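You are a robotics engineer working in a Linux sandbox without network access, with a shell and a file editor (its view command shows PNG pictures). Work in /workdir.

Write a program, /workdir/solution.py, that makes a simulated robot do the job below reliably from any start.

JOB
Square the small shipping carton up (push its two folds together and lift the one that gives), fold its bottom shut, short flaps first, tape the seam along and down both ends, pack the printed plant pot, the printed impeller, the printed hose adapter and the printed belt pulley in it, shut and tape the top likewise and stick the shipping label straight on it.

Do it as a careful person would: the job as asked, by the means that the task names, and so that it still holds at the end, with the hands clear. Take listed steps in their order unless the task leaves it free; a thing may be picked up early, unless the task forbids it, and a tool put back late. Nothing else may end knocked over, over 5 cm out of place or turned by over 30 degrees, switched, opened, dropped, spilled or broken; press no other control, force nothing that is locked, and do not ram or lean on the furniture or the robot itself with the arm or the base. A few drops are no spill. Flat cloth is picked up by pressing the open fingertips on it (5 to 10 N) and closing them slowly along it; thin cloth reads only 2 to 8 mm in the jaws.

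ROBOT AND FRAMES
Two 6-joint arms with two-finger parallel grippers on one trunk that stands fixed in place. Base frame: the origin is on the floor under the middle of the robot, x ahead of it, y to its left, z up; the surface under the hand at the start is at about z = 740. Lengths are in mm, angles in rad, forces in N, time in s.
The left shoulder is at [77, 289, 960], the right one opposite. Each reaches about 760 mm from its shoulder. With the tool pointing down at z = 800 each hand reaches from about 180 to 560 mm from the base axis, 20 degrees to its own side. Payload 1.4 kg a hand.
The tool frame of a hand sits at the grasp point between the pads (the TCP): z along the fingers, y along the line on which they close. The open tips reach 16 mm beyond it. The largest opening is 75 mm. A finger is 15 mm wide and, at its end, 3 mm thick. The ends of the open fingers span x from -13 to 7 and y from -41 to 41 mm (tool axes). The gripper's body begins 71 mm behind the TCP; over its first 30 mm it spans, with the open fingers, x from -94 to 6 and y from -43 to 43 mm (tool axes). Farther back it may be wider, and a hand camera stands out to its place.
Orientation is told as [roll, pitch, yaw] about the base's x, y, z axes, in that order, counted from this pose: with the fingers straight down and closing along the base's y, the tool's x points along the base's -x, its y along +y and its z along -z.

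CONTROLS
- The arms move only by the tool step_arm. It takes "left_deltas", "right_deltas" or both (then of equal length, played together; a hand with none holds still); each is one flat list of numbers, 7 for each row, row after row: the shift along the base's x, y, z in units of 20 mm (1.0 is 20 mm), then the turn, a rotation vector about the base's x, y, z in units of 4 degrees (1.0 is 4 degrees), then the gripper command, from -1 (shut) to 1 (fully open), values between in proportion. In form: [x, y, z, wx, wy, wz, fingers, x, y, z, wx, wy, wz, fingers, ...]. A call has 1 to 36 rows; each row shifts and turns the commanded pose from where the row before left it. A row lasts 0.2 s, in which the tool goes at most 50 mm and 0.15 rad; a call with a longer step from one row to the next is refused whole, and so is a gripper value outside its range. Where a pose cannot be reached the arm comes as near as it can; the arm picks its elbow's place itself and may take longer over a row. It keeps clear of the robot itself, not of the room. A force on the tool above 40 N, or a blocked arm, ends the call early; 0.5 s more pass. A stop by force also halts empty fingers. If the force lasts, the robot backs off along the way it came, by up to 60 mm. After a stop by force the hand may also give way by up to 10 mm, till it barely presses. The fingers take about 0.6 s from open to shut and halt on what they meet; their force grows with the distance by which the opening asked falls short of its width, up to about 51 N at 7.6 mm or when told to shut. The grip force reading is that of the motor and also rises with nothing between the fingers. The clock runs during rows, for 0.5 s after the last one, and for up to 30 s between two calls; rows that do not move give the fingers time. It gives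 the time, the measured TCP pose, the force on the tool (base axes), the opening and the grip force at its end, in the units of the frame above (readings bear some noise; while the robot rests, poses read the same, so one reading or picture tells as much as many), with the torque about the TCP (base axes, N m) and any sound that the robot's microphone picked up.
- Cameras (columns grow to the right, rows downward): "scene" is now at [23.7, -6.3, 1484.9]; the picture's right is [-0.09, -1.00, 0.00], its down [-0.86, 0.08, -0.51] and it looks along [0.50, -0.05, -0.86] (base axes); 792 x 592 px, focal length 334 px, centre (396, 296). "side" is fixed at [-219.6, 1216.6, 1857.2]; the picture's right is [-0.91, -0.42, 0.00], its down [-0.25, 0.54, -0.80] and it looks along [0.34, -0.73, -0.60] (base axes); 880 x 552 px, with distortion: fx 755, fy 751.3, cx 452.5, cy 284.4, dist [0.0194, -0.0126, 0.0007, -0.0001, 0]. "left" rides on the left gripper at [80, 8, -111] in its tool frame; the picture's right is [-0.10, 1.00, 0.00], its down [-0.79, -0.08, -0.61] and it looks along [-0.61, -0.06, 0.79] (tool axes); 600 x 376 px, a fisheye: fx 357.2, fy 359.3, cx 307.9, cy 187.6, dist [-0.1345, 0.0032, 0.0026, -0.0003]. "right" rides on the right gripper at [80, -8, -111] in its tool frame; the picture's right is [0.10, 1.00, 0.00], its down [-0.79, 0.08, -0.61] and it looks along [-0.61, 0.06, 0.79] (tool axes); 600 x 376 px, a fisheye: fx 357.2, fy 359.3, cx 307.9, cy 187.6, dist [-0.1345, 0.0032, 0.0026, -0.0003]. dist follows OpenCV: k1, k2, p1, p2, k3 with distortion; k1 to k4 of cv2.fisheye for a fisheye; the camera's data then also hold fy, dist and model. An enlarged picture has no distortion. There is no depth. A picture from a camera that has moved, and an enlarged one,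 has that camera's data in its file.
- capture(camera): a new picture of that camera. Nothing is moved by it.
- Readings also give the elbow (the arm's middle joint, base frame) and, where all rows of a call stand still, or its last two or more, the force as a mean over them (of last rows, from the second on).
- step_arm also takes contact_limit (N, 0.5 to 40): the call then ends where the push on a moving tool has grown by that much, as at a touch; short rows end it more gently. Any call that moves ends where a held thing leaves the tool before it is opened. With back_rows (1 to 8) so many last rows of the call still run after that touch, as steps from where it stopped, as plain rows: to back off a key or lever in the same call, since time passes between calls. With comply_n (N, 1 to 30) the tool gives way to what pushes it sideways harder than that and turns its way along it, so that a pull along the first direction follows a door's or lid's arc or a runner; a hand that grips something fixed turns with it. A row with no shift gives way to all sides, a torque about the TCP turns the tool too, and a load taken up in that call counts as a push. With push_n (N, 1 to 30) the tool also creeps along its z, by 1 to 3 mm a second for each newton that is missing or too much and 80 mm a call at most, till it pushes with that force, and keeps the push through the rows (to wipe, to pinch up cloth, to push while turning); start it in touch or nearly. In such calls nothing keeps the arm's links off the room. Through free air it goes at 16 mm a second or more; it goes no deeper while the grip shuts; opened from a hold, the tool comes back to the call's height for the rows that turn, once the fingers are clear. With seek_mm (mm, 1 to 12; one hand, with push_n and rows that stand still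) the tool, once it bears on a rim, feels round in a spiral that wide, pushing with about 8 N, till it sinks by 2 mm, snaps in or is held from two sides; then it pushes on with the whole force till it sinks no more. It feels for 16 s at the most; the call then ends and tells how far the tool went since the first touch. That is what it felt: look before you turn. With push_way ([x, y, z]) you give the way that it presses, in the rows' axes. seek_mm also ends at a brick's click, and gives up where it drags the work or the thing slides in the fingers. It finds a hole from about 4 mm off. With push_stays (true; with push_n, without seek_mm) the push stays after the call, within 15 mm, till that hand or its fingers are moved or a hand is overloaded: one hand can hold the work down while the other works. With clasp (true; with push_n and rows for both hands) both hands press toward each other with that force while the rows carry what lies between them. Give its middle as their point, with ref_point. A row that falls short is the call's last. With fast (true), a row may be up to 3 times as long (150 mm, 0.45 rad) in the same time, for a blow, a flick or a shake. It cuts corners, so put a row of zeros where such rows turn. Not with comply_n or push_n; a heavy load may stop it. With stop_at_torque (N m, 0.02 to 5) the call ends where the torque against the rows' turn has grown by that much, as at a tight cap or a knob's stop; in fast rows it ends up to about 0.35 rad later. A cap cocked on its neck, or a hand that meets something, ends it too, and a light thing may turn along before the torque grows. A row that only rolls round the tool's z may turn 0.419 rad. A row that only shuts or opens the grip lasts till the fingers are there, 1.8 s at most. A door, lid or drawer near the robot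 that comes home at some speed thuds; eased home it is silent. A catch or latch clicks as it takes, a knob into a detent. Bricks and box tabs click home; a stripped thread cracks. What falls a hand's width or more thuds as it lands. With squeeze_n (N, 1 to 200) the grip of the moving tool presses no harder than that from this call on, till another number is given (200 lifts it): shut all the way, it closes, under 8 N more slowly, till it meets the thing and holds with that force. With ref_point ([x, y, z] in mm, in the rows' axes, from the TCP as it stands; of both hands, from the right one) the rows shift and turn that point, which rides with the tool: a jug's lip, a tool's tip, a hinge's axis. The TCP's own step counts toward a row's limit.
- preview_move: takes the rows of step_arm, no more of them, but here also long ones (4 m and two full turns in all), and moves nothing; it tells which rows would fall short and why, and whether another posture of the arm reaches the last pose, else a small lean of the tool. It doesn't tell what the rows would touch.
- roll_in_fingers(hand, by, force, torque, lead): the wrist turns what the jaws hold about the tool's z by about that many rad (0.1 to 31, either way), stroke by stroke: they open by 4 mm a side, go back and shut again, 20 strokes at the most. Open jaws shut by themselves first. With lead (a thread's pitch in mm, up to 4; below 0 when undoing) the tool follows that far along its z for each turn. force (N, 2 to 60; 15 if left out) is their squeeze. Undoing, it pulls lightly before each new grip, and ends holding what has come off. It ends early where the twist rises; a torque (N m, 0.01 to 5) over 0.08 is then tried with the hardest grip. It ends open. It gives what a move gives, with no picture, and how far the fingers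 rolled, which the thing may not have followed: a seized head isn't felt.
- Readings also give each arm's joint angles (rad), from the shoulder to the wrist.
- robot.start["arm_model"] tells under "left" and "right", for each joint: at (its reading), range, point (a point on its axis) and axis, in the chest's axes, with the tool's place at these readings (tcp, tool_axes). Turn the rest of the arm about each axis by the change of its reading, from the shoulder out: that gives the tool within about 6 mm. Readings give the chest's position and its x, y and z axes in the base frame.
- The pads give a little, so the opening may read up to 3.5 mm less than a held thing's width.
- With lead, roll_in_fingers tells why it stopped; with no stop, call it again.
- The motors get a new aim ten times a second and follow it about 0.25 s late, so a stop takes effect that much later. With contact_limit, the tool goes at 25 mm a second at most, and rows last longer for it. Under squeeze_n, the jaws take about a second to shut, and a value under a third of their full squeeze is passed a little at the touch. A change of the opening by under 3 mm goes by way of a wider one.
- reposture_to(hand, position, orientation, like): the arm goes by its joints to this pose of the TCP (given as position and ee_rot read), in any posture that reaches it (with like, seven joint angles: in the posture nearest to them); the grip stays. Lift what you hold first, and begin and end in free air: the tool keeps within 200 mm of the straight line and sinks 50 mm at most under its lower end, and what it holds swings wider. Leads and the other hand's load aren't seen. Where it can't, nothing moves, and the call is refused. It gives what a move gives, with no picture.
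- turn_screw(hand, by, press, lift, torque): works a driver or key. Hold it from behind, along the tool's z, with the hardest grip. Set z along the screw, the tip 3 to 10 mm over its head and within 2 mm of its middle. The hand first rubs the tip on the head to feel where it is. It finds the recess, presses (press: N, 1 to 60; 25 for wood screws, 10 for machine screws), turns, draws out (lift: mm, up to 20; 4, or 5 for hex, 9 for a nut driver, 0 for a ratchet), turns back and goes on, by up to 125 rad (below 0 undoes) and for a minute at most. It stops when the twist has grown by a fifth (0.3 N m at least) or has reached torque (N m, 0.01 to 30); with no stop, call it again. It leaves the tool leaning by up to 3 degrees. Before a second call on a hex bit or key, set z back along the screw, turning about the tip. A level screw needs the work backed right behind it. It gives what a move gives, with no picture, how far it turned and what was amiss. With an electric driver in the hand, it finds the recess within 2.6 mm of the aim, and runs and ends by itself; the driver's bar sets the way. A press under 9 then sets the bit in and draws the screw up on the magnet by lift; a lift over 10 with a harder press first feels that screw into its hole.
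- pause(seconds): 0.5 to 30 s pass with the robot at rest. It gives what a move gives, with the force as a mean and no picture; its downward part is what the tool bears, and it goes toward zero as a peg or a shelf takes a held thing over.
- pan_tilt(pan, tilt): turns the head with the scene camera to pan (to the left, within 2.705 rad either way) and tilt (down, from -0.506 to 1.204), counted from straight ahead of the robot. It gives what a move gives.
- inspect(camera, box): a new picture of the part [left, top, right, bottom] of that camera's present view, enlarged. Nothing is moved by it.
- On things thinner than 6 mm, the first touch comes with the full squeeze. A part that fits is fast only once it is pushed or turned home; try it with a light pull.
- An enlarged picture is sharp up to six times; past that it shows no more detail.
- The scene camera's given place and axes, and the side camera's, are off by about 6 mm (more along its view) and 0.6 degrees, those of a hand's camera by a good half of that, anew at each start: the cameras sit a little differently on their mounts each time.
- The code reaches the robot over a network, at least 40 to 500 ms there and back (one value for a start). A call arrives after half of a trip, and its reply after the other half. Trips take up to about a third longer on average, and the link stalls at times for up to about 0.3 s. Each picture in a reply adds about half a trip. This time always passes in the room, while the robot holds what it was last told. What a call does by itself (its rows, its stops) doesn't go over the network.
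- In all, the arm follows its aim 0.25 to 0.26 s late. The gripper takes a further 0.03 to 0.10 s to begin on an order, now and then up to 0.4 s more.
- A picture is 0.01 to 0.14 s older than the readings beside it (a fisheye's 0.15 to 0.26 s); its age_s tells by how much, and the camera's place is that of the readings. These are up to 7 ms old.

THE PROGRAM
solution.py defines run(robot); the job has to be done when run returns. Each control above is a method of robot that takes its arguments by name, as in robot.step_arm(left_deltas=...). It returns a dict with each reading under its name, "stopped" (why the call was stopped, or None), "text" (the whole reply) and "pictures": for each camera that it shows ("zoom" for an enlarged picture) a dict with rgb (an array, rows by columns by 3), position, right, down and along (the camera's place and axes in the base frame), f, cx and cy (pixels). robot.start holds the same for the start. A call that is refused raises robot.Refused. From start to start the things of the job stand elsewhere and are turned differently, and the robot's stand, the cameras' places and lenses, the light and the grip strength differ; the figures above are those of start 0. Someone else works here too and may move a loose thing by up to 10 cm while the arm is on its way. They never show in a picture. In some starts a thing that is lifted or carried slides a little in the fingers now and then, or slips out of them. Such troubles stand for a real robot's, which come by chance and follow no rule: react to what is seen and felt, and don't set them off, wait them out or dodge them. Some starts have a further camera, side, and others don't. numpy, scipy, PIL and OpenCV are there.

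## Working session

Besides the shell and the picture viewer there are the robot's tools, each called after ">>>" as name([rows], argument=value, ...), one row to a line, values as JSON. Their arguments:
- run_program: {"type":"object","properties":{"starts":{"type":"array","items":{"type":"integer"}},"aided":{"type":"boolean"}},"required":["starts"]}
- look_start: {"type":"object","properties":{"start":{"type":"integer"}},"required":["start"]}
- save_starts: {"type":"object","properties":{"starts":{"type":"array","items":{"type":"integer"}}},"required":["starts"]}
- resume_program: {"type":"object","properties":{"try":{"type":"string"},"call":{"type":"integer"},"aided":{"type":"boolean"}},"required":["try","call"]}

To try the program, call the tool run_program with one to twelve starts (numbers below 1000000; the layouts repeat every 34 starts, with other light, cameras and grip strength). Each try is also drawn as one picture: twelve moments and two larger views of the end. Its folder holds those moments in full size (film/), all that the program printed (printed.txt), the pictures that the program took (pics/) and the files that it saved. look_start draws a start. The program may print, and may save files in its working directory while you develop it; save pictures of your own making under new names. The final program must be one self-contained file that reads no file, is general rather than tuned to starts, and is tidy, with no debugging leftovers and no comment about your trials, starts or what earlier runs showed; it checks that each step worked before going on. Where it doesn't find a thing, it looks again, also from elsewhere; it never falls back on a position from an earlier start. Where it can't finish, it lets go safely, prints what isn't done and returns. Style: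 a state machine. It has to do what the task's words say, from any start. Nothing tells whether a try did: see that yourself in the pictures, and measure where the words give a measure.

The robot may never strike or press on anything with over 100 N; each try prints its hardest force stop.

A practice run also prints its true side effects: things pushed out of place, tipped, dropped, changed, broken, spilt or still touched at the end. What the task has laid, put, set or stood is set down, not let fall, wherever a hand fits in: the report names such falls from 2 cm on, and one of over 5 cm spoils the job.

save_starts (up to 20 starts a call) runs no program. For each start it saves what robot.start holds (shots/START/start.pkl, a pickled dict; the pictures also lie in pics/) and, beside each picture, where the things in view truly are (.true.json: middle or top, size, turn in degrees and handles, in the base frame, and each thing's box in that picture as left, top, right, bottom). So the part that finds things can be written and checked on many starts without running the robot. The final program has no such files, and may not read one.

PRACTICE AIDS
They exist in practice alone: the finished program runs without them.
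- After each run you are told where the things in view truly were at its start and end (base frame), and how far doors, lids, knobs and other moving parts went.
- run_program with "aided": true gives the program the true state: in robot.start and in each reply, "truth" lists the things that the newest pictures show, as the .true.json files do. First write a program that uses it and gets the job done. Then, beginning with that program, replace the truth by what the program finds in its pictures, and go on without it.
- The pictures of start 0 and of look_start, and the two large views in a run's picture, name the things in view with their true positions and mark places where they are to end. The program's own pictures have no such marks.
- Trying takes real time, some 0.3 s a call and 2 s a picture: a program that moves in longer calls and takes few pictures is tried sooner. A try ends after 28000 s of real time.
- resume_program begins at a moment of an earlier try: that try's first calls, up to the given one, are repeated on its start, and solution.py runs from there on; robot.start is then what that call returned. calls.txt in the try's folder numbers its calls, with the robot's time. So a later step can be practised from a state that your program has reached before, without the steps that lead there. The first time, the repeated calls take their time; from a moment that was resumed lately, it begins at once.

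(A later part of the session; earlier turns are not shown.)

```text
truly, at the end (base frame, mm): small shipping carton middle [488.0, -25.0, 792.0], turned -42.0 degrees; printed plant pot middle [431.0, -117.0, 769.0], turned 163.0 degrees; small shipping carton inside top [436.0, -82.0, 748.0], turned -42.0 degrees; printed impeller middle [496.0, -119.0, 760.0], turned -141.0 degrees; printed hose adapter middle [426.0, -53.0, 765.0], turned 12.0 degrees; printed belt pulley middle [364.0, -51.0, 758.0], turned -46.0 degrees; shipping label middle [413.0, -97.0, 845.0], turned -131.0 degrees; small shipping carton back top flap middle [412.0, -113.0, 843.0], turned to 90.3 degrees (shut 90.0, open 0.0); small shipping carton right top flap middle [491.0, -133.0, 839.0], turned to 90.4 degrees (shut 90.0, open 0.0)
truly, parts that move: small shipping carton back bottom flap turns from 90 (shut) to 0 (open) degrees: 0 at the start, -0.8 to 90.9 on the way, 90 at the end; small shipping carton back wall turns from 90 (shut) to 0 (open) degrees: 178 at the start, 45 to 178 on the way, 90.9 at the end; small shipping carton left bottom flap turns from 90 (shut) to 0 (open) degrees: 0 at the start, 0 to 154.9 on the way, 89.7 at the end; small shipping carton front bottom flap turns from 90 (shut) to 0 (open) degrees: 0 at the start, -0.1 to 90.8 on the way, 90 at the end; small shipping carton right top flap turns from 90 (shut) to 0 (open) degrees: -0 at the start, -18.1 to 149 on the way, 90.4 at the end; small shipping carton back top flap turns from 90 (shut) to 0 (open) degrees: 0 at the start, -25.4 to 90.5 on the way, 90.3 at the end; small shipping carton left wall turns from 90 (shut) to 0 (open) degrees: 2 at the start, 2 to 135 on the way, 89.1 at the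 end; small shipping carton left top flap turns from 90 (shut) to 0 (open) degrees: 0 at the start, -19.4 to 152.9 on the way, 92.6 at the end

start 8: the program ran to its end; ended at 1209 s after 567 calls; force stops 0; side effects: none; picture: runs/118_start8/film.png
truly, at the start (base frame, mm): small shipping carton middle [424.0, -26.0, 742.0], turned -79.0 degrees; printed plant pot middle [364.0, 359.0, 764.0], turned -7.0 degrees; small shipping carton inside top [380.0, -34.0, 818.0], turned -79.0 degrees; printed impeller middle [611.0, 130.0, 753.0], turned 91.0 degrees; printed hose adapter middle [311.0, -262.0, 759.0], turned 70.0 degrees; printed belt pulley middle [319.0, -412.0, 751.0], turned -21.0 degrees; shipping label middle [567.0, 278.0, 815.0], turned -43.0 degrees; small shipping carton back bottom flap middle [365.0, -190.0, 751.0], turned to 0.0 degrees (shut 90.0, open 0.0); cooling duct middle [355.0, 482.0, 750.0], turned -90.0 degrees; steel thumb nut middle [350.0, 600.0, 749.0], turned -90.0 degrees; small shipping carton back wall middle [452.0, -173.0, 751.0], turned to 178.0 degrees (shut 90.0, open 0.0); silicone heater cover middle [440.0, 470.0, 751.0], turned -90.0 degrees; small shipping carton front bottom flap middle [337.0, -43.0, 742.0], turned to 0.0 degrees (shut 90.0, open 0.0); small shipping carton left bottom flap middle [334.0, -7.0, 748.0], turned to 0.0 degrees (shut 90.0, open 0.0); clogged nozzle middle [520.0, 484.0, 764.0], turned -90.0 degrees; small shipping carton back top flap middle [539.0, -157.0, 751.0], turned to 0.0 degrees (shut 90.0, open 0.0)
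truly, at the end (base frame, mm): small shipping carton middle [494.0, -22.0, 792.0], turned -43.0 degrees; printed plant pot middle [432.0, -102.0, 767.0], turned -49.0 degrees; small shipping carton inside top [442.0, -78.0, 748.0], turned -43.0 degrees; printed impeller middle [502.0, -115.0, 760.0], turned 66.0 degrees; printed hose adapter middle [438.0, -48.0, 765.0], turned -177.0 degrees; printed belt pulley middle [375.0, -48.0, 758.0], turned 157.0 degrees; shipping label middle [425.0, -86.0, 845.0], turned -131.0 degrees; small shipping carton back top flap middle [421.0, -111.0, 843.0], turned to 90.5 degrees (shut 90.0, open 0.0); small shipping carton right top flap middle [498.0, -132.0, 834.0], turned to 97.4 degrees (shut 90.0, open 0.0)
truly, parts that move: small shipping carton back bottom flap turns from 90 (shut) to 0 (open) degrees: 0 at the start, -3.1 to 90.7 on the way, 90 at the end; small shipping carton back wall turns from 90 (shut) to 0 (open) degrees: 178 at the start, 45 to 178 on the way, 92.5 at the end; small shipping carton front bottom flap turns from 90 (shut) to 0 (open) degrees: 0 at the start, -0.1 to 90.8 on the way, 90 at the end; small shipping carton left bottom flap turns from 90 (shut) to 0 (open) degrees: 0 at the start, 0 to 171.1 on the way, 89.7 at the end; small shipping carton back top flap turns from 90 (shut) to 0 (open) degrees: 0 at the start, -27.7 to 90.5 on the way, 90.5 at the end; small shipping carton left top flap turns from 90 (shut) to 0 (open) degrees: 0 at the start, -24.2 to 156 on the way, 94.8 at the end; small shipping carton front top flap turns from 90 (shut) to 0 (open) degrees: 0 at the start, -15.6 to 90.5 on the way, 90.3 at the end; small shipping carton left wall turns from 90 (shut) to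 0 (open) degrees: 2 at the start, 2 to 135 on the way, 87.5 at the end

start 11: the program ran to its end; ended at 1342 s after 568 calls; force stops 0; side effects: none; picture: runs/118_start11/film.png
truly, at the start (base frame, mm): small shipping carton middle [430.0, 35.0, 742.0], turned -90.0 degrees; printed plant pot middle [314.0, 305.0, 764.0], turned 136.0 degrees; small shipping carton inside top [385.0, 35.0, 818.0], turned -90.0 degrees; printed impeller middle [428.0, 319.0, 753.0], turned -107.0 degrees; printed hose adapter middle [330.0, -281.0, 759.0], turned -151.0 degrees; printed belt pulley middle [325.0, -386.0, 751.0], turned 62.0 degrees; shipping label middle [542.0, 257.0, 815.0], turned -45.0 degrees; small shipping carton back bottom flap middle [341.0, -115.0, 751.0], turned to 0.0 degrees (shut 90.0, open 0.0); steel thumb nut middle [350.0, 600.0, 749.0], turned -90.0 degrees; cooling duct middle [355.0, 482.0, 750.0], turned -90.0 degrees; small shipping carton back wall middle [430.0, -115.0, 751.0], turned to 178.0 degrees (shut 90.0, open 0.0); small shipping carton front bottom flap middle [341.0, 35.0, 742.0], turned to 0.0 degrees (shut 90.0, open 0.0); silicone heater cover middle [440.0, 470.0, 751.0], turned -90.0 degrees; small shipping carton left bottom flap middle [345.0, 70.0, 748.0], turned to 0.0 degrees (shut 90.0, open 0.0); small shipping carton back top flap middle [519.0, -115.0, 751.0], turned to 0.0 degrees (shut 90.0, open 0.0); small shipping carton left wall middle [430.0, 70.0, 748.0], turned to 2.0 degrees (shut 90.0, open 0.0)
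truly, at the end (base frame, mm): small shipping carton middle [536.0, -155.0, 792.0], turned -58.0 degrees; printed plant pot middle [460.0, -225.0, 769.0], turned 80.0 degrees; small shipping carton inside top [471.0, -196.0, 748.0], turned -58.0 degrees; printed impeller middle [526.0, -252.0, 760.0], turned -138.0 degrees; printed hose adapter middle [477.0, -168.0, 765.0], turned 18.0 degrees; printed belt pulley middle [416.0, -153.0, 758.0], turned -129.0 degrees; shipping label middle [456.0, -208.0, 845.0], turned -154.0 degrees; small shipping carton back top flap middle [442.0, -222.0, 843.0], turned to 90.2 degrees (shut 90.0, open 0.0); small shipping carton right top flap middle [511.0, -262.0, 839.0], turned to 90.4 degrees (shut 90.0, open 0.0); small shipping carton front top flap middle [503.0, -175.0, 843.0], turned to 90.3 degrees (shut 90.0, open 0.0); small shipping carton left top flap middle [434.0, -136.0, 836.0], turned to 94.5 degrees (shut 90.0, open 0.0); small shipping carton back wall middle [409.0, -243.0, 792.0], turned to 92.5 degrees (shut 90.0, open 0.0)
truly, parts that move: small shipping carton back bottom flap turns from 90 (shut) to 0 (open) degrees: 0 at the start, -2 to 90.7 on the way, 90 at the end; small shipping carton back wall turns from 90 (shut) to 0 (open) degrees: 178 at the start, 45 to 178 on the way, 92.5 at the end; small shipping carton front bottom flap turns from 90 (shut) to 0 (open) degrees: 0 at the start, -0.1 to 90.7 on the way, 90 at the end; small shipping carton left bottom flap turns from 90 (shut) to 0 (open) degrees: 0 at the start, 0 to 169.3 on the way, 89.7 at the end; small shipping carton back top flap turns from 90 (shut) to 0 (open) degrees: 0 at the start, -26.9 to 90.4 on the way, 90.2 at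 the end; small shipping carton left wall turns from 90 (shut) to 0 (open) degrees: 2 at the start, 2 to 135 on the way, 87.5 at the end; small shipping carton front top flap turns from 90 (shut) to 0 (open) degrees: 0 at the start, -21.8 to 90.4 on the way, 90.3 at the end; small shipping carton left top flap turns from 90 (shut) to 0 (open) degrees: 0 at the start, -24.3 to 156 on the way, 94.5 at the end

start 14: the program ran to its end; ended at 894 s after 458 calls; force stops 0; side effects: none; picture: runs/118_start14/film.png
truly, at the start (base frame, mm): small shipping carton middle [505.0, 58.0, 742.0], turned -78.0 degrees; printed plant pot middle [425.0, 374.0, 764.0], turned 14.0 degrees; small shipping carton inside top [462.0, 49.0, 818.0], turned -78.0 degrees; printed impeller middle [378.0, 241.0, 753.0], turned -127.0 degrees; printed hose adapter middle [444.0, -263.0, 759.0], turned 175.0 degrees; printed belt pulley middle [408.0, -430.0, 751.0], turned 77.0 degrees; shipping label middle [545.0, 311.0, 815.0], turned -74.0 degrees; small shipping carton back bottom flap middle [449.0, -106.0, 751.0], turned to 0.0 degrees (shut 90.0, open 0.0); small shipping carton front bottom flap middle [418.0, 41.0, 742.0], turned to 0.0 degrees (shut 90.0, open 0.0); small shipping carton left bottom flap middle [415.0, 76.0, 748.0], turned to 0.0 degrees (shut 90.0, open 0.0); small shipping carton back wall middle [536.0, -88.0, 751.0], turned to 178.0 degrees (shut 90.0, open 0.0); small shipping carton left wall middle [498.0, 93.0, 748.0], turned to 2.0 degrees (shut 90.0, open 0.0); small shipping carton back top flap middle [623.0, -70.0, 751.0], turned to 0.0 degrees (shut 90.0, open 0.0); small shipping carton left top flap middle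 [581.0, 110.0, 748.0], turned to 0.0 degrees (shut 90.0, open 0.0); small shipping carton front top flap middle [592.0, 76.0, 742.0], turned to 0.0 degrees (shut 90.0, open 0.0); label feeder middle [570.0, 318.0, 777.0], turned -74.0 degrees
truly, at the end (base frame, mm): small shipping carton middle [544.0, -10.0, 792.0], turned -90.0 degrees; printed plant pot middle [425.0, 377.0, 764.0], turned 13.0 degrees; small shipping carton inside top [467.0, -9.0, 748.0], turned -90.0 degrees; printed impeller middle [488.0, -80.0, 762.0], turned 148.0 degrees; printed hose adapter middle [480.0, 11.0, 765.0], turned 170.0 degrees; printed belt pulley middle [451.0, 60.0, 758.0], turned -98.0 degrees; shipping label middle [545.0, 311.0, 815.0], turned -74.0 degrees; small shipping carton right top flap middle [466.0, -129.0, 877.0], turned to -8.0 degrees (shut 90.0, open 0.0); small shipping carton left top flap middle [467.0, 110.0, 876.0], turned to -14.5 degrees (shut 90.0, open 0.0); small shipping carton back top flap middle [382.0, -13.0, 880.0], turned to -12.1 degrees (shut 90.0, open 0.0)
truly, parts that move: small shipping carton back bottom flap turns from 90 (shut) to 0 (open) degrees: 0 at the start, -1.5 to 90.8 on the way, 90.3 at the end; small shipping carton front bottom flap turns from 90 (shut) to 0 (open) degrees: 0 at the start, -0.1 to 90.7 on the way, 90.4 at the end; small shipping carton left bottom flap turns from 90 (shut) to 0 (open) degrees: 0 at the start, 0 to 163.4 on the way, 90 at the end; small shipping carton back wall turns from 90 (shut) to 0 (open) degrees: 178 at the start, 45 to 178 on the way, 91.8 at the end; small shipping carton left wall turns from 90 (shut) to 0 (open) degrees: 2 at the start, 2 to 135 on the way, 88.2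 at the end; small shipping carton back top flap turns from 90 (shut) to 0 (open) degrees: 0 at the start, -26.2 to 2.7 on the way, -12.1 at the end; small shipping carton left top flap turns from 90 (shut) to 0 (open) degrees: 0 at the start, -31 to 0.4 on the way, -14.5 at the end; small shipping carton front top flap turns from 90 (shut) to 0 (open) degrees: 0 at the start, -21.9 to 4 on the way, -9.4 at the end

start 15: the program ran to its end; ended at 975 s after 504 calls; force stops 0; side effects: none; picture: runs/118_start15/film.png
truly, at the start (base frame, mm): small shipping carton middle [480.0, 85.0, 742.0], turned -90.0 degrees; printed plant pot middle [341.0, 229.0, 764.0], turned 101.0 degrees; small shipping carton inside top [435.0, 85.0, 818.0], turned -90.0 degrees; printed impeller middle [431.0, 282.0, 753.0], turned -127.0 degrees; printed hose adapter middle [349.0, -258.0, 759.0], turned -133.0 degrees; printed belt pulley middle [324.0, -354.0, 751.0], turned 83.0 degrees; shipping label middle [592.0, 307.0, 815.0], turned -45.0 degrees; small shipping carton back bottom flap middle [391.0, -65.0, 751.0], turned to 0.0 degrees (shut 90.0, open 0.0); small shipping carton left bottom flap middle [395.0, 120.0, 748.0], turned to 0.0 degrees (shut 90.0, open 0.0); small shipping carton front bottom flap middle [391.0, 85.0, 742.0], turned to 0.0 degrees (shut 90.0, open 0.0); small shipping carton back wall middle [480.0, -65.0, 751.0], turned to 178.0 degrees (shut 90.0, open 0.0); small shipping carton left wall middle [480.0, 120.0, 748.0], turned to 2.0 degrees (shut 90.0, open 0.0); small shipping carton left top flap middle [565.0, 120.0, 748.0], turned to 0.0 degrees (shut 90.0, open 0.0); small shipping carton back top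 flap middle [569.0, -65.0, 751.0], turned to 0.0 degrees (shut 90.0, open 0.0); label feeder middle [611.0, 326.0, 777.0], turned -45.0 degrees; small shipping carton front top flap middle [569.0, 85.0, 742.0], turned to 0.0 degrees (shut 90.0, open 0.0)
truly, at the end (base frame, mm): small shipping carton middle [501.0, 0.0, 792.0], turned -93.0 degrees; printed plant pot middle [332.0, 335.0, 764.0], turned 123.0 degrees; small shipping carton inside top [425.0, 4.0, 748.0], turned -93.0 degrees; printed impeller middle [443.0, -54.0, 762.0], turned 159.0 degrees; printed hose adapter middle [438.0, 13.0, 765.0], turned -38.0 degrees; printed belt pulley middle [407.0, 66.0, 758.0], turned -102.0 degrees; shipping label middle [592.0, 307.0, 815.0], turned -45.0 degrees; small shipping carton right top flap middle [418.0, -118.0, 877.0], turned to -11.4 degrees (shut 90.0, open 0.0); small shipping carton left top flap middle [430.0, 122.0, 876.0], turned to -13.3 degrees (shut 90.0, open 0.0); small shipping carton back top flap middle [340.0, 3.0, 880.0], turned to -11.7 degrees (shut 90.0, open 0.0)
truly, parts that move: small shipping carton back bottom flap turns from 90 (shut) to 0 (open) degrees: 0 at the start, -2.8 to 90.7 on the way, 90.3 at the end; small shipping carton left bottom flap turns from 90 (shut) to 0 (open) degrees: 0 at the start, 0 to 169.3 on the way, 90 at the end; small shipping carton front bottom flap turns from 90 (shut) to 0 (open) degrees: 0 at the start, -0.1 to 90.8 on the way, 90.3 at the end; small shipping carton back wall turns from 90 (shut) to 0 (open) degrees: 178 at the start, 45 to 178 on the way, 92.5 at the end; small shipping carton left wall turns from 90 (shut) to 0 (open) degrees: 2 at the start, 2 to 135 on the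 way, 87.5 at the end; small shipping carton left top flap turns from 90 (shut) to 0 (open) degrees: 0 at the start, -28.5 to 0.4 on the way, -13.3 at the end; small shipping carton back top flap turns from 90 (shut) to 0 (open) degrees: 0 at the start, -25.6 to 2.7 on the way, -11.7 at the end; small shipping carton front top flap turns from 90 (shut) to 0 (open) degrees: 0 at the start, -14.6 to 6.3 on the way, -0.4 at the end

start 16: the program ran to its end; ended at 765 s after 407 calls; force stops 1, the hardest at 40 N; side effects: none; picture: runs/118_start16/film.png
truly, at the start (base frame, mm): small shipping carton middle [515.0, 75.0, 742.0], turned -101.0 degrees; printed plant pot middle [428.0, 347.0, 764.0], turned -81.0 degrees; small shipping carton inside top [472.0, 84.0, 818.0], turned -101.0 degrees; printed impeller middle [437.0, 246.0, 753.0], turned 29.0 degrees; printed hose adapter middle [360.0, -237.0, 759.0], turned -86.0 degrees; printed belt pulley middle [372.0, -363.0, 751.0], turned -109.0 degrees; shipping label middle [573.0, 331.0, 815.0], turned -36.0 degrees; small shipping carton back bottom flap middle [400.0, -55.0, 751.0], turned to 0.0 degrees (shut 90.0, open 0.0); small shipping carton right bottom flap middle [397.0, -91.0, 744.0], turned to -0.0 degrees (shut 90.0, open 0.0); cooling duct middle [405.0, 532.0, 750.0], turned -90.0 degrees; steel thumb nut middle [400.0, 650.0, 749.0], turned -90.0 degrees; small shipping carton back wall middle [487.0, -72.0, 751.0], turned to 178.0 degrees (shut 90.0, open 0.0); silicone heater cover middle [490.0, 520.0, 751.0], turned -90.0 degrees; small shipping carton front bottom flap middle [428.0, 92.0, 742.0], turned to 0.0 degrees (shut 90.0, open 0.0); small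 shipping carton left bottom flap middle [438.0, 126.0, 748.0], turned to 0.0 degrees (shut 90.0, open 0.0); small shipping carton back top flap middle [574.0, -89.0, 751.0], turned to 0.0 degrees (shut 90.0, open 0.0)
truly, at the end (base frame, mm): small shipping carton middle [486.0, 5.0, 792.0], turned -91.0 degrees; printed plant pot middle [428.0, 347.0, 764.0], turned -81.0 degrees; small shipping carton inside top [409.0, 6.0, 748.0], turned -91.0 degrees; printed impeller middle [429.0, -68.0, 761.0], turned -81.0 degrees; printed hose adapter middle [420.0, -496.0, 759.0], turned -83.0 degrees; printed belt pulley middle [395.0, 66.0, 758.0], turned 95.0 degrees; shipping label middle [573.0, 331.0, 815.0], turned -36.0 degrees; small shipping carton right top flap middle [406.0, -116.0, 877.0], turned to -11.0 degrees (shut 90.0, open 0.0); small shipping carton left top flap middle [411.0, 123.0, 876.0], turned to -12.0 degrees (shut 90.0, open 0.0)
truly, parts that move: small shipping carton back bottom flap turns from 90 (shut) to 0 (open) degrees: 0 at the start, -0.8 to 90.7 on the way, 90.3 at the end; small shipping carton right bottom flap turns from 90 (shut) to 0 (open) degrees: -0 at the start, -0 to 172 on the way, 91.5 at the end; small shipping carton back wall turns from 90 (shut) to 0 (open) degrees: 178 at the start, 45 to 178 on the way, 92.6 at the end; small shipping carton front bottom flap turns from 90 (shut) to 0 (open) degrees: 0 at the start, -0.1 to 90.6 on the way, 90.4 at the end; small shipping carton left bottom flap turns from 90 (shut) to 0 (open) degrees: 0 at the start, 0 to 164.7 on the way, 90.1 at the end; small shipping carton back top flap turns from 90 (shut) to 0 (open) degrees: 0 at the start, -28.3 to 2.3 on the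 way, -12.8 at the end; small shipping carton left wall turns from 90 (shut) to 0 (open) degrees: 2 at the start, 2 to 135 on the way, 87.4 at the end; small shipping carton left top flap turns from 90 (shut) to 0 (open) degrees: 0 at the start, -26.6 to 0.4 on the way, -12 at the end

start 17: the program ran to its end; ended at 687 s after 339 calls; force stops 0; side effects: none; picture: runs/118_start17/film.png
truly, at the start (base frame, mm): printed plant pot middle [361.0, 273.0, 764.0], turned 36.0 degrees; small shipping carton inside top [432.0, 97.0, 818.0], turned -98.0 degrees; printed impeller middle [660.0, 44.0, 753.0], turned -171.0 degrees; printed hose adapter middle [352.0, -256.0, 759.0], turned 139.0 degrees; printed belt pulley middle [336.0, -368.0, 751.0], turned 158.0 degrees; shipping label middle [598.0, 307.0, 815.0], turned -72.0 degrees; small shipping carton back bottom flap middle [367.0, -46.0, 751.0], turned to 0.0 degrees (shut 90.0, open 0.0); small shipping carton right bottom flap middle [366.0, -81.0, 744.0], turned to -0.0 degrees (shut 90.0, open 0.0); small shipping carton left bottom flap middle [397.0, 137.0, 748.0], turned to 0.0 degrees (shut 90.0, open 0.0); small shipping carton front bottom flap middle [388.0, 103.0, 742.0], turned to 0.0 degrees (shut 90.0, open 0.0); small shipping carton left wall middle [481.0, 125.0, 748.0], turned to 2.0 degrees (shut 90.0, open 0.0); small shipping carton back wall middle [455.0, -58.0, 751.0], turned to 178.0 degrees (shut 90.0, open 0.0); small shipping carton right wall middle [450.0, -93.0, 744.0], turned to 2.0 degrees (shut 90.0, open 0.0); small shipping carton left top flap middle [565.0, 113.0, 748.0], turned to 0.0 degrees (shut 90.0, open 0.0); small shipping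 carton right top flap middle [534.0, -105.0, 744.0], turned to -0.0 degrees (shut 90.0, open 0.0); small shipping carton back top flap middle [543.0, -70.0, 751.0], turned to 0.0 degrees (shut 90.0, open 0.0)
truly, at the end (base frame, mm): small shipping carton middle [478.0, 6.0, 792.0], turned -90.0 degrees; printed plant pot middle [360.0, 335.0, 764.0], turned 48.0 degrees; small shipping carton inside top [401.0, 6.0, 748.0], turned -90.0 degrees; printed impeller middle [443.0, 352.0, 753.0], turned -162.0 degrees; printed hose adapter middle [371.0, -446.0, 759.0], turned 105.0 degrees; printed belt pulley middle [336.0, -368.0, 751.0], turned 158.0 degrees; shipping label middle [598.0, 307.0, 815.0], turned -72.0 degrees; small shipping carton left top flap middle [401.0, 120.0, 877.0], turned to -8.5 degrees (shut 90.0, open 0.0); small shipping carton right top flap middle [401.0, -116.0, 877.0], turned to -9.8 degrees (shut 90.0, open 0.0)
truly, parts that move: small shipping carton back bottom flap turns from 90 (shut) to 0 (open) degrees: 0 at the start, -3.3 to 90.7 on the way, 90.5 at the end; small shipping carton right bottom flap turns from 90 (shut) to 0 (open) degrees: -0 at the start, -0 to 170.3 on the way, 101 at the end; small shipping carton left bottom flap turns from 90 (shut) to 0 (open) degrees: 0 at the start, 0 to 170.9 on the way, 100.8 at the end; small shipping carton front bottom flap turns from 90 (shut) to 0 (open) degrees: 0 at the start, -0.1 to 90.7 on the way, 90.6 at the end; small shipping carton left wall turns from 90 (shut) to 0 (open) degrees: 2 at the start, 2 to 135 on the way, 87.4 at the end; small shipping carton back wall turns from 90 (shut) to 0 (open) degrees: 178 at the start, 45 to 178 on the way, 92.6 at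 the end; small shipping carton right wall turns from 90 (shut) to 0 (open) degrees: 2 at the start, 2 to 135 on the way, 87.4 at the end; small shipping carton left top flap turns from 90 (shut) to 0 (open) degrees: 0 at the start, -20.5 to 0.4 on the way, -8.5 at the end

start 22: the program ran to its end; ended at 885 s after 451 calls; force stops 0; side effects: none; picture: runs/118_start22/film.png
truly, at the start (base frame, mm): small shipping carton middle [461.0, 41.0, 742.0], turned -66.0 degrees; printed plant pot middle [586.0, 282.0, 764.0], turned -90.0 degrees; small shipping carton inside top [421.0, 23.0, 818.0], turned -66.0 degrees; printed impeller middle [455.0, 256.0, 753.0], turned -103.0 degrees; printed hose adapter middle [480.0, -288.0, 759.0], turned -179.0 degrees; printed belt pulley middle [510.0, -374.0, 751.0], turned -4.0 degrees; shipping label middle [714.0, 262.0, 815.0], turned -10.0 degrees; small shipping carton back bottom flap middle [442.0, -132.0, 751.0], turned to 0.0 degrees (shut 90.0, open 0.0); cooling duct middle [455.0, 532.0, 750.0], turned -90.0 degrees; steel thumb nut middle [450.0, 650.0, 749.0], turned -90.0 degrees; small shipping carton front bottom flap middle [380.0, 5.0, 742.0], turned to 0.0 degrees (shut 90.0, open 0.0); small shipping carton left bottom flap middle [370.0, 39.0, 748.0], turned to 0.0 degrees (shut 90.0, open 0.0); small shipping carton back wall middle [523.0, -95.0, 751.0], turned to 178.0 degrees (shut 90.0, open 0.0); silicone heater cover middle [540.0, 520.0, 751.0], turned -90.0 degrees; small shipping carton left wall middle [447.0, 74.0, 748.0], turned to 2.0 degrees (shut 90.0, open 0.0); clogged nozzle middle [620.0, 534.0, 764.0], turned -90.0 degrees
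truly, at the end (base frame, mm): small shipping carton middle [520.0, 1.0, 792.0], turned -89.0 degrees; printed plant pot middle [442.0, 396.0, 764.0], turned -74.0 degrees; small shipping carton inside top [444.0, -1.0, 748.0], turned -89.0 degrees; printed impeller middle [464.0, -75.0, 761.0], turned 145.0 degrees; printed hose adapter middle [505.0, -407.0, 759.0], turned 112.0 degrees; printed belt pulley middle [420.0, 58.0, 758.0], turned 171.0 degrees; shipping label middle [714.0, 262.0, 815.0], turned -10.0 degrees; small shipping carton right top flap middle [447.0, -121.0, 877.0], turned to -7.0 degrees (shut 90.0, open 0.0); small shipping carton left top flap middle [441.0, 115.0, 877.0], turned to -10.5 degrees (shut 90.0, open 0.0); small shipping carton back top flap middle [360.0, -9.0, 881.0], turned to -10.1 degrees (shut 90.0, open 0.0)
truly, parts that move: small shipping carton back bottom flap turns from 90 (shut) to 0 (open) degrees: 0 at the start, -2.4 to 90.7 on the way, 90.3 at the end; small shipping carton front bottom flap turns from 90 (shut) to 0 (open) degrees: 0 at the start, -0.1 to 90.6 on the way, 90.3 at the end; small shipping carton left bottom flap turns from 90 (shut) to 0 (open) degrees: 0 at the start, 0 to 163.7 on the way, 90 at the end; small shipping carton back wall turns from 90 (shut) to 0 (open) degrees: 178 at the start, 45 to 178 on the way, 92.6 at the end; small shipping carton left wall turns from 90 (shut) to 0 (open) degrees: 2 at the start, 2 to 135 on the way, 87.4 at the end; small shipping carton left top flap turns from 90 (shut) to 0 (open) degrees: 0 at the start, -24 to 0.4 on the way, -10.5 at the end; small shipping carton front top flap turns from 90 (shut) to 0 (open) degrees: 0 at the start,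 -24.5 to 3.9 on the way, -10.8 at the end; small shipping carton back top flap turns from 90 (shut) to 0 (open) degrees: 0 at the start, -25 to 1.9 on the way, -10.1 at the end

start 5: the program ran to its end; ended at 1278 s after 612 calls; force stops 0; side effects: none; picture: runs/118_start5/film.png
truly, at the start (base frame, mm): small shipping carton middle [503.0, -26.0, 742.0], turned -96.0 degrees; printed plant pot middle [554.0, 340.0, 764.0], turned 155.0 degrees; small shipping carton inside top [459.0, -21.0, 818.0], turned -96.0 degrees; printed impeller middle [500.0, 142.0, 753.0], turned 6.0 degrees; printed hose adapter middle [450.0, -344.0, 759.0], turned -80.0 degrees; printed belt pulley middle [471.0, -431.0, 751.0], turned -177.0 degrees; shipping label middle [618.0, 170.0, 815.0], turned -47.0 degrees; small shipping carton back bottom flap middle [398.0, -165.0, 751.0], turned to 0.0 degrees (shut 90.0, open 0.0); small shipping carton right bottom flap middle [398.0, -200.0, 744.0], turned to -0.0 degrees (shut 90.0, open 0.0); cooling duct middle [455.0, 432.0, 750.0], turned -90.0 degrees; small shipping carton front bottom flap middle [415.0, -16.0, 742.0], turned to 0.0 degrees (shut 90.0, open 0.0); steel thumb nut middle [450.0, 550.0, 749.0], turned -90.0 degrees; small shipping carton back wall middle [487.0, -175.0, 751.0], turned to 178.0 degrees (shut 90.0, open 0.0); small shipping carton left bottom flap middle [422.0, 19.0, 748.0], turned to 0.0 degrees (shut 90.0, open 0.0); small shipping carton left wall middle [507.0, 9.0, 748.0], turned to 2.0 degrees (shut 90.0, open 0.0); silicone heater cover middle [540.0, 420.0, 751.0], turned -90.0 degrees
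truly, at the end (base frame, mm): small shipping carton middle [526.0, -8.0, 792.0], turned -39.0 degrees; printed plant pot middle [476.0, -94.0, 767.0], turned 167.0 degrees; small shipping carton inside top [478.0, -68.0, 748.0], turned -39.0 degrees; printed impeller middle [543.0, -99.0, 760.0], turned -63.0 degrees; printed hose adapter middle [478.0, -42.0, 764.0], turned 55.0 degrees; printed belt pulley middle [400.0, -33.0, 758.0], turned 12.0 degrees; shipping label middle [460.0, -81.0, 846.0], turned -130.0 degrees; small shipping carton back top flap middle [454.0, -99.0, 843.0], turned to 90.4 degrees (shut 90.0, open 0.0)
truly, parts that move: small shipping carton back bottom flap turns from 90 (shut) to 0 (open) degrees: 0 at the start, -1.4 to 91.2 on the way, 90 at the end; small shipping carton right bottom flap turns from 90 (shut) to 0 (open) degrees: -0 at the start, -1.5 to 171.2 on the way, 89.9 at the end; small shipping carton front bottom flap turns from 90 (shut) to 0 (open) degrees: 0 at the start, -0.1 to 91.4 on the way, 90 at the end; small shipping carton back wall turns from 90 (shut) to 0 (open) degrees: 178 at the start, 45 to 178 on the way, 90.5 at the end; small shipping carton left bottom flap turns from 90 (shut) to 0 (open) degrees: 0 at the start, 0 to 169.6 on the way, 89.7 at the end; small shipping carton left wall turns from 90 (shut) to 0 (open) degrees: 2 at the start, 2 to 135 on the way, 89.5 at the end; small shipping carton left top flap turns from 90 (shut) to 0 (open) degrees: 0 at the start, -19.7 to 155.9 on the way, 94.7 at the end; small shipping carton front top flap turns from 90 (shut) to 0 (open) degrees: 0 at the start, -25.3 to 90.6 on the way, 90.5 at the end
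```

```bash
cd /workdir; for n in 10 2 3 4 8 11 14 15 16 17 22 5; do echo "=== $n"; grep -h "^##\|^== EXC\|^== stopped\|^== end" -B0 runs/118_start$n/log.txt | cut -c1-160; done
```

```text
=== 10
##  pack: the impeller was not under the hand
--
##  The job is done.
== end done
=== 2
##  pack: the belt pulley was not under the hand
--
##  pack: the belt pulley was not under the hand
--
##  pack: the belt pulley was not under the hand
--
== stopped
=== 3
##  fetch_label: the label was not gripped
--
##  fetch_label: the label was not gripped
--
##  fetch_label: the left hand cannot reach [721. 371. 845.]
--
== stopped
=== 4
##  The job is done.
== end done
=== 8
##  pack: the plant pot was not under the hand
--
##  The job is done.
== end done
=== 11
##  turn_over: the move ended early: stopped in row 6 (left hand): the arm was blocked (forearm on something outside); the commanded pose is now the measured on
--
##  stick_label: the move ended early: stopped in row 29 (left hand): the arm was blocked (hand on something outside); the commanded pose is now the measured on
--
##  The job is done.
== end done
=== 14
##  pack: the move ended early: a pose was out of reach
--
##  pack: the move ended early: a pose was out of reach
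--
##  pack: the move ended early: a pose was out of reach
--
== stopped
=== 15
##  crease_short_flaps: a short flap did not give
--
##  pack: the plant pot was not under the hand
--
##  pack: the plant pot was not under the hand
--
##  pack: the plant pot was not under the hand
--
== stopped
=== 16
##  pack: the move ended early: stopped in row 2 (left hand): the force on the tool passed its limit at 40 N (the readings are from after the stop); the command
--
##  pack: the hose adapter was not under the hand
--
##  pack: the hose adapter was not under the hand
--
== stopped
=== 17
##  fold_long_flaps: the move ended early: a pose was out of reach
--
##  pack: the impeller was not under the hand
--
##  pack: the impeller was not under the hand
--
##  pack: the impeller was not under the hand
--
== stopped
=== 22
##  pack: the move ended early: stopped in row 1 (right hand): the held thing left the tool; the commanded pose is now the measured one
--
##  pack: the hose adapter was not under the hand
--
##  pack: the hose adapter was not under the hand
--
== stopped
=== 5
##  pack: the hose adapter is not in the hand
--
##  The job is done.
== end done
```

```bash
cd /workdir && for n in 2 15 16 17 22; do echo "=== $n"; grep -n "== pack\|refine_part\|reach_roun\|^##\|parts \[" runs/118_start$n/log.txt | awk -F: -v s=$(grep -n "== pack" runs/118_start$n/log.txt | head -1 | cut -d: -f1) '$1>=s' | cut -d: -f2- | grep -v " tou " | cut -c1-150 | head -34; done
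```

```text
=== 2
== pack call 279
#281 587s reach_roun:245 tra |l 331,272,813 e-1,0,4 F1,-1,1 w74.7
   > refine_part #283 impeller 321,287,0 from 324,278,0 | 326,281,753 y72.0 t0
#284 590s reach_roun:258 rea |l 329,277,769 e-2,0,3 F-1,0,3 w74.7
#290 596s reach_roun:260 rea |l 327,276,741 e-4,-1,1 F0,1,-5 w74.7
   > refine_part #292 impeller 323,285,0 from 321,287,0 | 326,281,753 y72.0 t0
#293 599s reach_roun:268 rea |l 327,278,740 e-4,-2,3 F-2,-1,3 w74.7
#294 599s reach_roun:269 set |l 330,278,738 e-5,-2,3 F-2,0,1 w74.7
   > parts [('plan', '372,417,764', 0), ('impe', '434,-109,761', 2), ('hose', '516,-444,759', 0), ('belt', '370,-415,751', 0)] C 494,-25,792 y-90.0 t9
== pack call 309
#311 632s reach_roun:245 tra |r 442,-425,816 e7,-1,4 F0,1,2 w75.0
   > refine_part #313 belt pulley 365,-420,0 from 429,-416,0 | 370,-415,751 y15.0 t0
##  pack: the belt pulley was not under the hand
== pack call 321
#323 649s reach_roun:245 tra |r 370,-412,813 e2,0,1 F-3,1,1 w75.0
   > refine_part #325 belt pulley None from 365,-412,0 | 370,-415,751 y15.0 t0
##  pack: the belt pulley was not under the hand
== pack call 333
#335 666s reach_roun:245 tra |r 369,-412,813 e1,0,1 F-3,2,0 w75.0
   > refine_part #337 belt pulley None from 365,-412,0 | 370,-415,751 y15.0 t0
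##  pack: the belt pulley was not under the hand
== pack call 345
=== 15
== pack call 343
#345 733s reach_roun:245 tra |l 435,333,813 e2,-1,4 F1,-1,4 w74.6
   > refine_part #347 impeller 430,342,0 from 424,338,0 | 416,338,753 y-132.0 t0
#348 736s reach_roun:258 rea |l 438,336,769 e3,-1,3 F0,-1,2 w74.6
#353 742s reach_roun:260 rea |l 435,336,748 e-1,0,-1 F5,1,-4 w74.6
   > refine_part #355 impeller 428,340,0 from 430,342,0 | 416,338,753 y-132.0 t0
#356 745s reach_roun:268 rea |l 436,334,749 e-2,-1,1 F-5,0,3 w74.6
#357 746s reach_roun:269 set |l 439,335,749 e-1,-1,3 F-6,0,3 w74.6
   > parts [('plan', '332,335,764', 0), ('impe', '436,-57,762', 1), ('hose', '457,-467,759', 0), ('belt', '509,-413,751', 0)] C 488,1,792 y-90.0 t90 i
== pack call 371
#373 780s reach_roun:245 tra |r 511,-426,815 e2,2,3 F4,0,-1 w75.0
   > refine_part #375 belt pulley 514,-421,0 from 509,-418,0 | 509,-413,751 y80.0 t0
#376 783s reach_roun:258 rea |r 514,-429,769 e3,2,3 F-4,1,2 w75.0
#380 787s reach_roun:260 rea |r 511,-429,755 e0,2,-5 F5,0,-3 w75.0
   > refine_part #382 belt pulley 509,-419,0 from 514,-421,0 | 509,-413,751 y80.0 t0
#383 790s reach_roun:268 rea |r 509,-427,754 e0,2,-3 F1,0,0 w75.0
#384 791s reach_roun:269 set |r 509,-429,757 e0,2,-3 F2,0,-1 w75.0
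   > parts [('plan', '332,335,764', 0), ('impe', '434,-56,762', 1), ('hose', '457,-467,759', 0), ('belt', '392,61,758', 0)] C 488,1,792 y-90.0 t90 in 
== pack call 399
#401 831s reach_roun:245 tra |r 459,-476,814 e2,-2,2 F-8,5,0 w75.0
   > refine_part #403 hose adapter 463,-480,0 from 453,-474,0 | 457,-467,759 y-136.0 t0
#404 834s reach_roun:258 rea |r 465,-480,769 e3,-2,3 F-8,3,1 w75.0
#409 840s reach_roun:260 rea |r 462,-477,752 e0,0,-5 F4,-2,-1 w75.0
   > refine_part #411 hose adapter 459,-475,0 from 463,-480,0 | 457,-467,759 y-136.0 t0
#412 842s reach_roun:268 rea |r 463,-475,753 e-1,0,-2 F7,-4,-3 w75.0
#413 843s reach_roun:269 set |r 462,-475,753 e-2,0,-3 F-1,0,-2 w75.0
   > parts [('plan', '332,335,764', 0), ('impe', '443,-54,762', 1), ('hose', '439,13,765', 4), ('belt', '407,66,758', 0)] C 501,0,792 y-93.0 t90 in 42
== pack call 426
#428 876s reach_roun:245 tra |l 344,336,831 e1,-2,3 F1,-1,1 w75.0
   > refine_part #430 plant pot 361,351,0 from 340,338,0 | 332,335,764 y123.0 t0
#431 879s reach_roun:249 tra |l 364,350,829 e-1,-1,1 F-4,0,0 w75.0
   > refine_part #433 plant pot 354,346,0 from 361,351,0 | 332,335,764 y123.0 t0
#434 883s reach_roun:258 rea |l 362,349,771 e1,0,5 F-2,0,2 w75.0
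#439 889s reach_roun:260 rea |l 359,348,767 e-1,-1,-1 F0,1,-5 w75.0
=== 16
== pack call 300
#302 612s reach_roun:245 tra |l 355,309,810 e5,-1,1 F0,0,2 w74.9
   > refine_part #304 impeller 336,308,0 from 339,310,0 | 335,308,753 y-21.0 t0
#305 615s reach_roun:258 rea |l 350,309,767 e6,-1,1 F1,-2,6 w74.9
##  pack: the move ended early: stopped in row 2 (left hand): the force on the tool passed its limit at 40 N (the readings are from after the stop); t
== pack call 316
#318 634s reach_roun:245 tra |l 343,296,810 e2,-1,1 F-1,1,3 w74.9
   > refine_part #320 impeller 336,308,0 from 332,303,0 | 335,308,753 y-21.0 t0
#321 637s reach_roun:258 rea |l 343,301,767 e1,0,1 F0,-1,2 w74.9
#326 642s reach_roun:260 rea |l 339,300,742 e-3,-1,-2 F0,0,-4 w74.9
   > refine_part #328 impeller 337,305,0 from 336,308,0 | 335,308,753 y-21.0 t0
#329 644s reach_roun:268 rea |l 346,299,743 e0,0,1 F-4,1,3 w74.9
   > parts [('plan', '428,347,764', 0), ('impe', '432,-75,761', 2), ('hose', '420,-496,759', 0), ('belt', '500,-466,751', 0)] C 486,0,792 y-90.0 t90 i
== pack call 343
#345 676s reach_roun:245 tra |r 504,-481,814 e0,3,2 F-6,0,1 w74.9
   > refine_part #347 belt pulley 499,-474,0 from 507,-474,0 | 500,-466,751 y-105.0 t0
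#348 679s reach_roun:258 rea |r 500,-483,769 e1,2,3 F1,0,1 w74.9
#353 684s reach_roun:260 rea |r 498,-483,747 e0,2,-5 F1,0,-3 w74.9
   > refine_part #355 belt pulley 493,-479,0 from 499,-474,0 | 500,-466,751 y-105.0 t0
#356 687s reach_roun:268 rea |r 491,-485,746 e1,3,-4 F-1,1,1 w74.9
#357 688s reach_roun:269 set |r 488,-488,748 e-1,3,-5 F3,-1,-2 w74.9
   > parts [('plan', '428,347,764', 0), ('impe', '429,-68,761', 2), ('hose', '420,-496,759', 0), ('belt', '395,66,758', 0)] C 486,5,792 y-91.0 t90 in 
== pack call 371
#373 724s reach_roun:245 tra |r 424,-506,813 e1,2,1 F1,0,1 w74.9
   > refine_part #375 hose adapter None from 423,-502,0 | 420,-496,759 y-83.0 t0
##  pack: the hose adapter was not under the hand
== pack call 389
#391 746s reach_roun:245 tra |r 418,-491,814 e1,3,2 F-4,2,1 w74.9
   > refine_part #393 hose adapter None from 417,-490,0 | 420,-496,759 y-83.0 t0
##  pack: the hose adapter was not under the hand
== pack call 407
=== 17
== pack call 295
#297 631s reach_roun:245 tra |l 489,312,812 e0,-1,3 F-8,2,2 w75.0
   > refine_part #299 impeller 449,361,0 from 479,310,0 | 443,352,753 y-162.0 t0
##  pack: the impeller was not under the hand
== pack call 307
#309 648s reach_roun:245 tra |l 457,350,812 e2,0,3 F2,-1,2 w75.0
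   > refine_part #311 impeller 455,360,0 from 445,351,0 | 443,352,753 y-162.0 t0
#312 651s reach_roun:258 rea |l 461,354,767 e1,-1,1 F0,0,2 w75.0
#316 655s reach_roun:260 rea |l 459,355,749 e-1,0,-3 F1,0,-4 w75.0
   > refine_part #318 impeller None from 455,360,0 | 443,352,753 y-162.0 t0
#319 658s reach_roun:263 rea |l 457,355,813 e-2,0,-3 F2,0,-2 w75.0
##  pack: the impeller was not under the hand
== pack call 327
#329 674s reach_roun:245 tra |l 449,350,811 e1,-1,2 F2,1,3 w75.0
   > refine_part #331 impeller None from 438,350,0 | 443,352,753 y-162.0 t0
##  pack: the impeller was not under the hand
== pack call 339
=== 22
== pack call 333
#335 706s reach_roun:245 tra |l 431,315,809 e6,0,0 F-4,1,2 w74.9
   > refine_part #337 impeller 413,318,0 from 416,310,0 | 413,309,753 y-95.0 t0
#338 709s reach_roun:258 rea |l 423,320,768 e3,-1,2 F0,-1,3 w74.9
#343 715s reach_roun:260 rea |l 421,321,740 e1,0,-2 F4,-1,-5 w74.9
   > refine_part #345 impeller 415,314,0 from 413,318,0 | 413,309,753 y-95.0 t0
#346 718s reach_roun:268 rea |l 427,319,740 e3,-1,0 F-3,0,2 w74.9
#347 719s reach_roun:269 set |l 426,318,740 e4,-2,-1 F4,1,-5 w74.9
   > parts [('plan', '442,396,764', 0), ('impe', '469,-77,761', 1), ('hose', '532,-406,759', 0), ('belt', '556,-260,751', 0)] C 521,0,792 y-88.0 t90 i
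== pack call 362
#364 756s reach_roun:245 tra |r 573,-254,821 e5,-6,9 F-1,1,2 w74.9
   > refine_part #366 belt pulley 566,-258,0 from 558,-249,0 | 556,-260,751 y85.0 t0
#367 760s reach_roun:258 rea |r 574,-253,772 e3,-3,6 F-4,0,3 w74.9
#373 766s reach_roun:260 rea |r 569,-253,752 e-1,-3,-6 F2,0,0 w74.9
   > refine_part #375 belt pulley 566,-258,0 from 566,-258,0 | 556,-260,751 y85.0 t0
#376 769s reach_roun:268 rea |r 578,-258,759 e2,-1,3 F-4,0,0 w74.9
#377 770s reach_roun:269 set |r 578,-257,759 e3,-1,6 F1,0,2 w74.9
   > parts [('plan', '442,396,764', 0), ('impe', '464,-75,761', 1), ('hose', '532,-406,759', 0), ('belt', '420,58,758', 0)] C 520,1,792 y-89.0 t90 in 
== pack call 390
#392 805s reach_roun:245 tra |r 535,-417,819 e1,1,7 F-10,2,-1 w74.9
   > refine_part #394 hose adapter 549,-410,0 from 530,-417,0 | 532,-406,759 y123.0 t0
#395 808s reach_roun:249 tra |r 552,-411,817 e-1,-1,5 F-14,3,-1 w74.9
   > refine_part #397 hose adapter 547,-408,0 from 549,-410,0 | 532,-406,759 y123.0 t0
#398 811s reach_roun:258 rea |r 554,-411,772 e2,-2,6 F-13,1,1 w74.9
#400 814s reach_roun:260 rea |r 549,-408,769 e-3,0,-4 F-4,1,-2 w74.9
   > refine_part #402 hose adapter 536,-409,0 from 547,-408,0 | 532,-406,759 y123.0 t0
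#403 817s reach_roun:258 rea |r 544,-407,783 e3,1,9 F6,-1,0 w74.9
#414 828s reach_roun:260 rea |r 538,-408,750 e-2,0,-4 F1,1,-2 w74.9
   > refine_part #416 hose adapter 547,-409,0 from 536,-409,0 | 532,-406,759 y123.0 t0
#417 831s reach_roun:268 rea |r 553,-411,757 e2,-2,6 F-5,0,0 w74.9
#418 832s reach_roun:269 set |r 553,-410,753 e3,-2,6 F0,0,0 w74.9
##  pack: the move ended early: stopped in row 1 (right hand): the held thing left the tool; the commanded pose is now the measured one
== pack call 427
#429 852s reach_roun:245 tra |r 501,-403,814 e0,1,2 F-12,2,1 w74.9
```

```bash
cd /workdir && grep -n "def refine_part" -B1 -A32 src/20_vision.py; grep -n "def find_part" -A22 src/20_vision.py; grep -n "def fit(" -A30 src/20_vision.py;  grep -n "Part" -A12 src/10_things.py | head -50
```

```text
249-
250:def refine_part(view, part, spot, height=None):
251-    """A part's spot as a hand's camera sees it, or None where it is not about there.
252-
253-    How far off it is follows from its size, which tells less at a low angle, from the table's height, which may have
254-    been felt, and from where it was seen before.
255-    """
256-    match = part_match(view, part, view.colour(part.colour))
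257-    values = match.best([(spot.x + x, spot.y + y, z) for x in range(-30, 31, 15) for y in range(-30, 31, 15) for z in (-8, 8, 24)], (6, 6, 6))
258-    if match.quality(values) < .85 or match.spill(values) > .15:
259-        return None
260-    ray = values + (TABLE + part_size(part)[1] / 2) * Z - view.position
261-    expected, doubts = (vec(spot.x, spot.y, 0), vec(25, 25, 9)) if height is None else (vec(spot.x, spot.y, height), vec(7, 7, 4))
262-    stretch = ray / doubts ** 2 @ (expected - values) / (ray / doubts ** 2 @ ray + (unit(ray)[2] / .02) ** 2)
263-    return Spot(*(values + stretch * ray)[:2], 0)
264-
265-
266-def find_board(view, bench):
267-    match = Match(view, lambda v: [board_pictures(Spot(*v))], view.evidence(view.colour("tan")))
268-    guesses = [(*bench.at(ahead, right)[:2], bench.yaw) for ahead in range(240, 540, 25) for right in range(250, 700, 25)]
269-    values = match.best(guesses, (15, 15, 5))
270-    return Spot(*values) if match.quality(values) > .6 else None
271-
272-
273-def find_flat(view, bench):
274-    """The flat carton; the slots between the flaps of its upper layer tell which way round it lies."""
275-    brown = view.colour("brown")
276-    match = Match(view, lambda v: [[Spot(*v).put(corners(FLAT_LOW, FLAT_HIGH))]], view.evidence(brown, view.colour("black")))
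277-    middle_offset = (FLAT_LOW[0] + FLAT_HIGH[0]) / 2
278-    solid = cv2.morphologyEx(brown.astype(np.uint8), cv2.MORPH_CLOSE, np.ones((7, 7), np.uint8))
279-    solid = cv2.morphologyEx(solid, cv2.MORPH_OPEN, np.ones((9, 9), np.uint8)) > 0
280-    for middle in view.blobs(solid & (view.silhouette([work_top(bench)]) > 0), TABLE + 10, 15000)[:2]:
281-        guesses = [(*(middle + shift * X - middle_offset * heading(yaw))[:2], yaw) for yaw in range(0, 180, 6) for shift in (-15, 10)]
282-        values = match.best(guesses, (10, 10, 4))
239:def find_part(view, part, bench):
240-    mask = view.colour(part.colour) & (view.silhouette([work_top(bench)]) > 0)
241-    match = part_match(view, part, mask)
242-    width = int(28 * view.focal[0] / (view.position[2] - TABLE)) | 1
243-    found = []
244-    for middle in view.blobs(cv2.blur(mask.astype(np.float32), (width, width)) > .6, TABLE + part_size(part)[1] / 2, 20)[:6]:
245-        values = match.best([middle[:2]], (6, 6))
246-        found.append((match.quality(values) - match.spill(values), *values))
247-    return Spot(*max(found)[1:], 0) if found and max(found)[0] > .6 else None
248-
249-
250-def refine_part(view, part, spot, height=None):
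251-    """A part's spot as a hand's camera sees it, or None where it is not about there.
252-
253-    How far off it is follows from its size, which tells less at a low angle, from the table's height, which may have
254-    been felt, and from where it was seen before.
255-    """
256-    match = part_match(view, part, view.colour(part.colour))
257-    values = match.best([(spot.x + x, spot.y + y, z) for x in range(-30, 31, 15) for y in range(-30, 31, 15) for z in (-8, 8, 24)], (6, 6, 6))
258-    if match.quality(values) < .85 or match.spill(values) > .15:
259-        return None
260-    ray = values + (TABLE + part_size(part)[1] / 2) * Z - view.position
261-    expected, doubts = (vec(spot.x, spot.y, 0), vec(25, 25, 9)) if height is None else (vec(spot.x, spot.y, height), vec(7, 7, 4))
36:Part = namedtuple("Part", "name colour hand drums grip")
37:POT = Part("plant pot", "purple", "left", ((20.5, 0, 8), (23, 8, 17), (25.5, 17, 40), (24, 40, 48)), 22)
38:IMPELLER = Part("impeller", "red", "left", ((27, 0, 4), (25, 4, 20), (8, 20, 26)), 3)
39:ADAPTER = Part("hose adapter", "green", "right", ((22.5, 0, 18), (25, 18, 22), (16, 22, 38)), 6)
40:PULLEY = Part("belt pulley", "yellow", "right", ((23, 0, 3), (20, 3, 19), (23, 19, 22)), 6)
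41-PARTS = (IMPELLER, PULLEY, ADAPTER, POT)
42-
43-
44-def part_size(part):
45-    return max(d[0] for d in part.drums), part.drums[-1][2]
46-
47-
48-def part_box(part, spot):
49-    radius, height = part_size(part)
50-    return Box(spot, (-radius, -radius, 0), (radius, radius, height))
51-
52-
```

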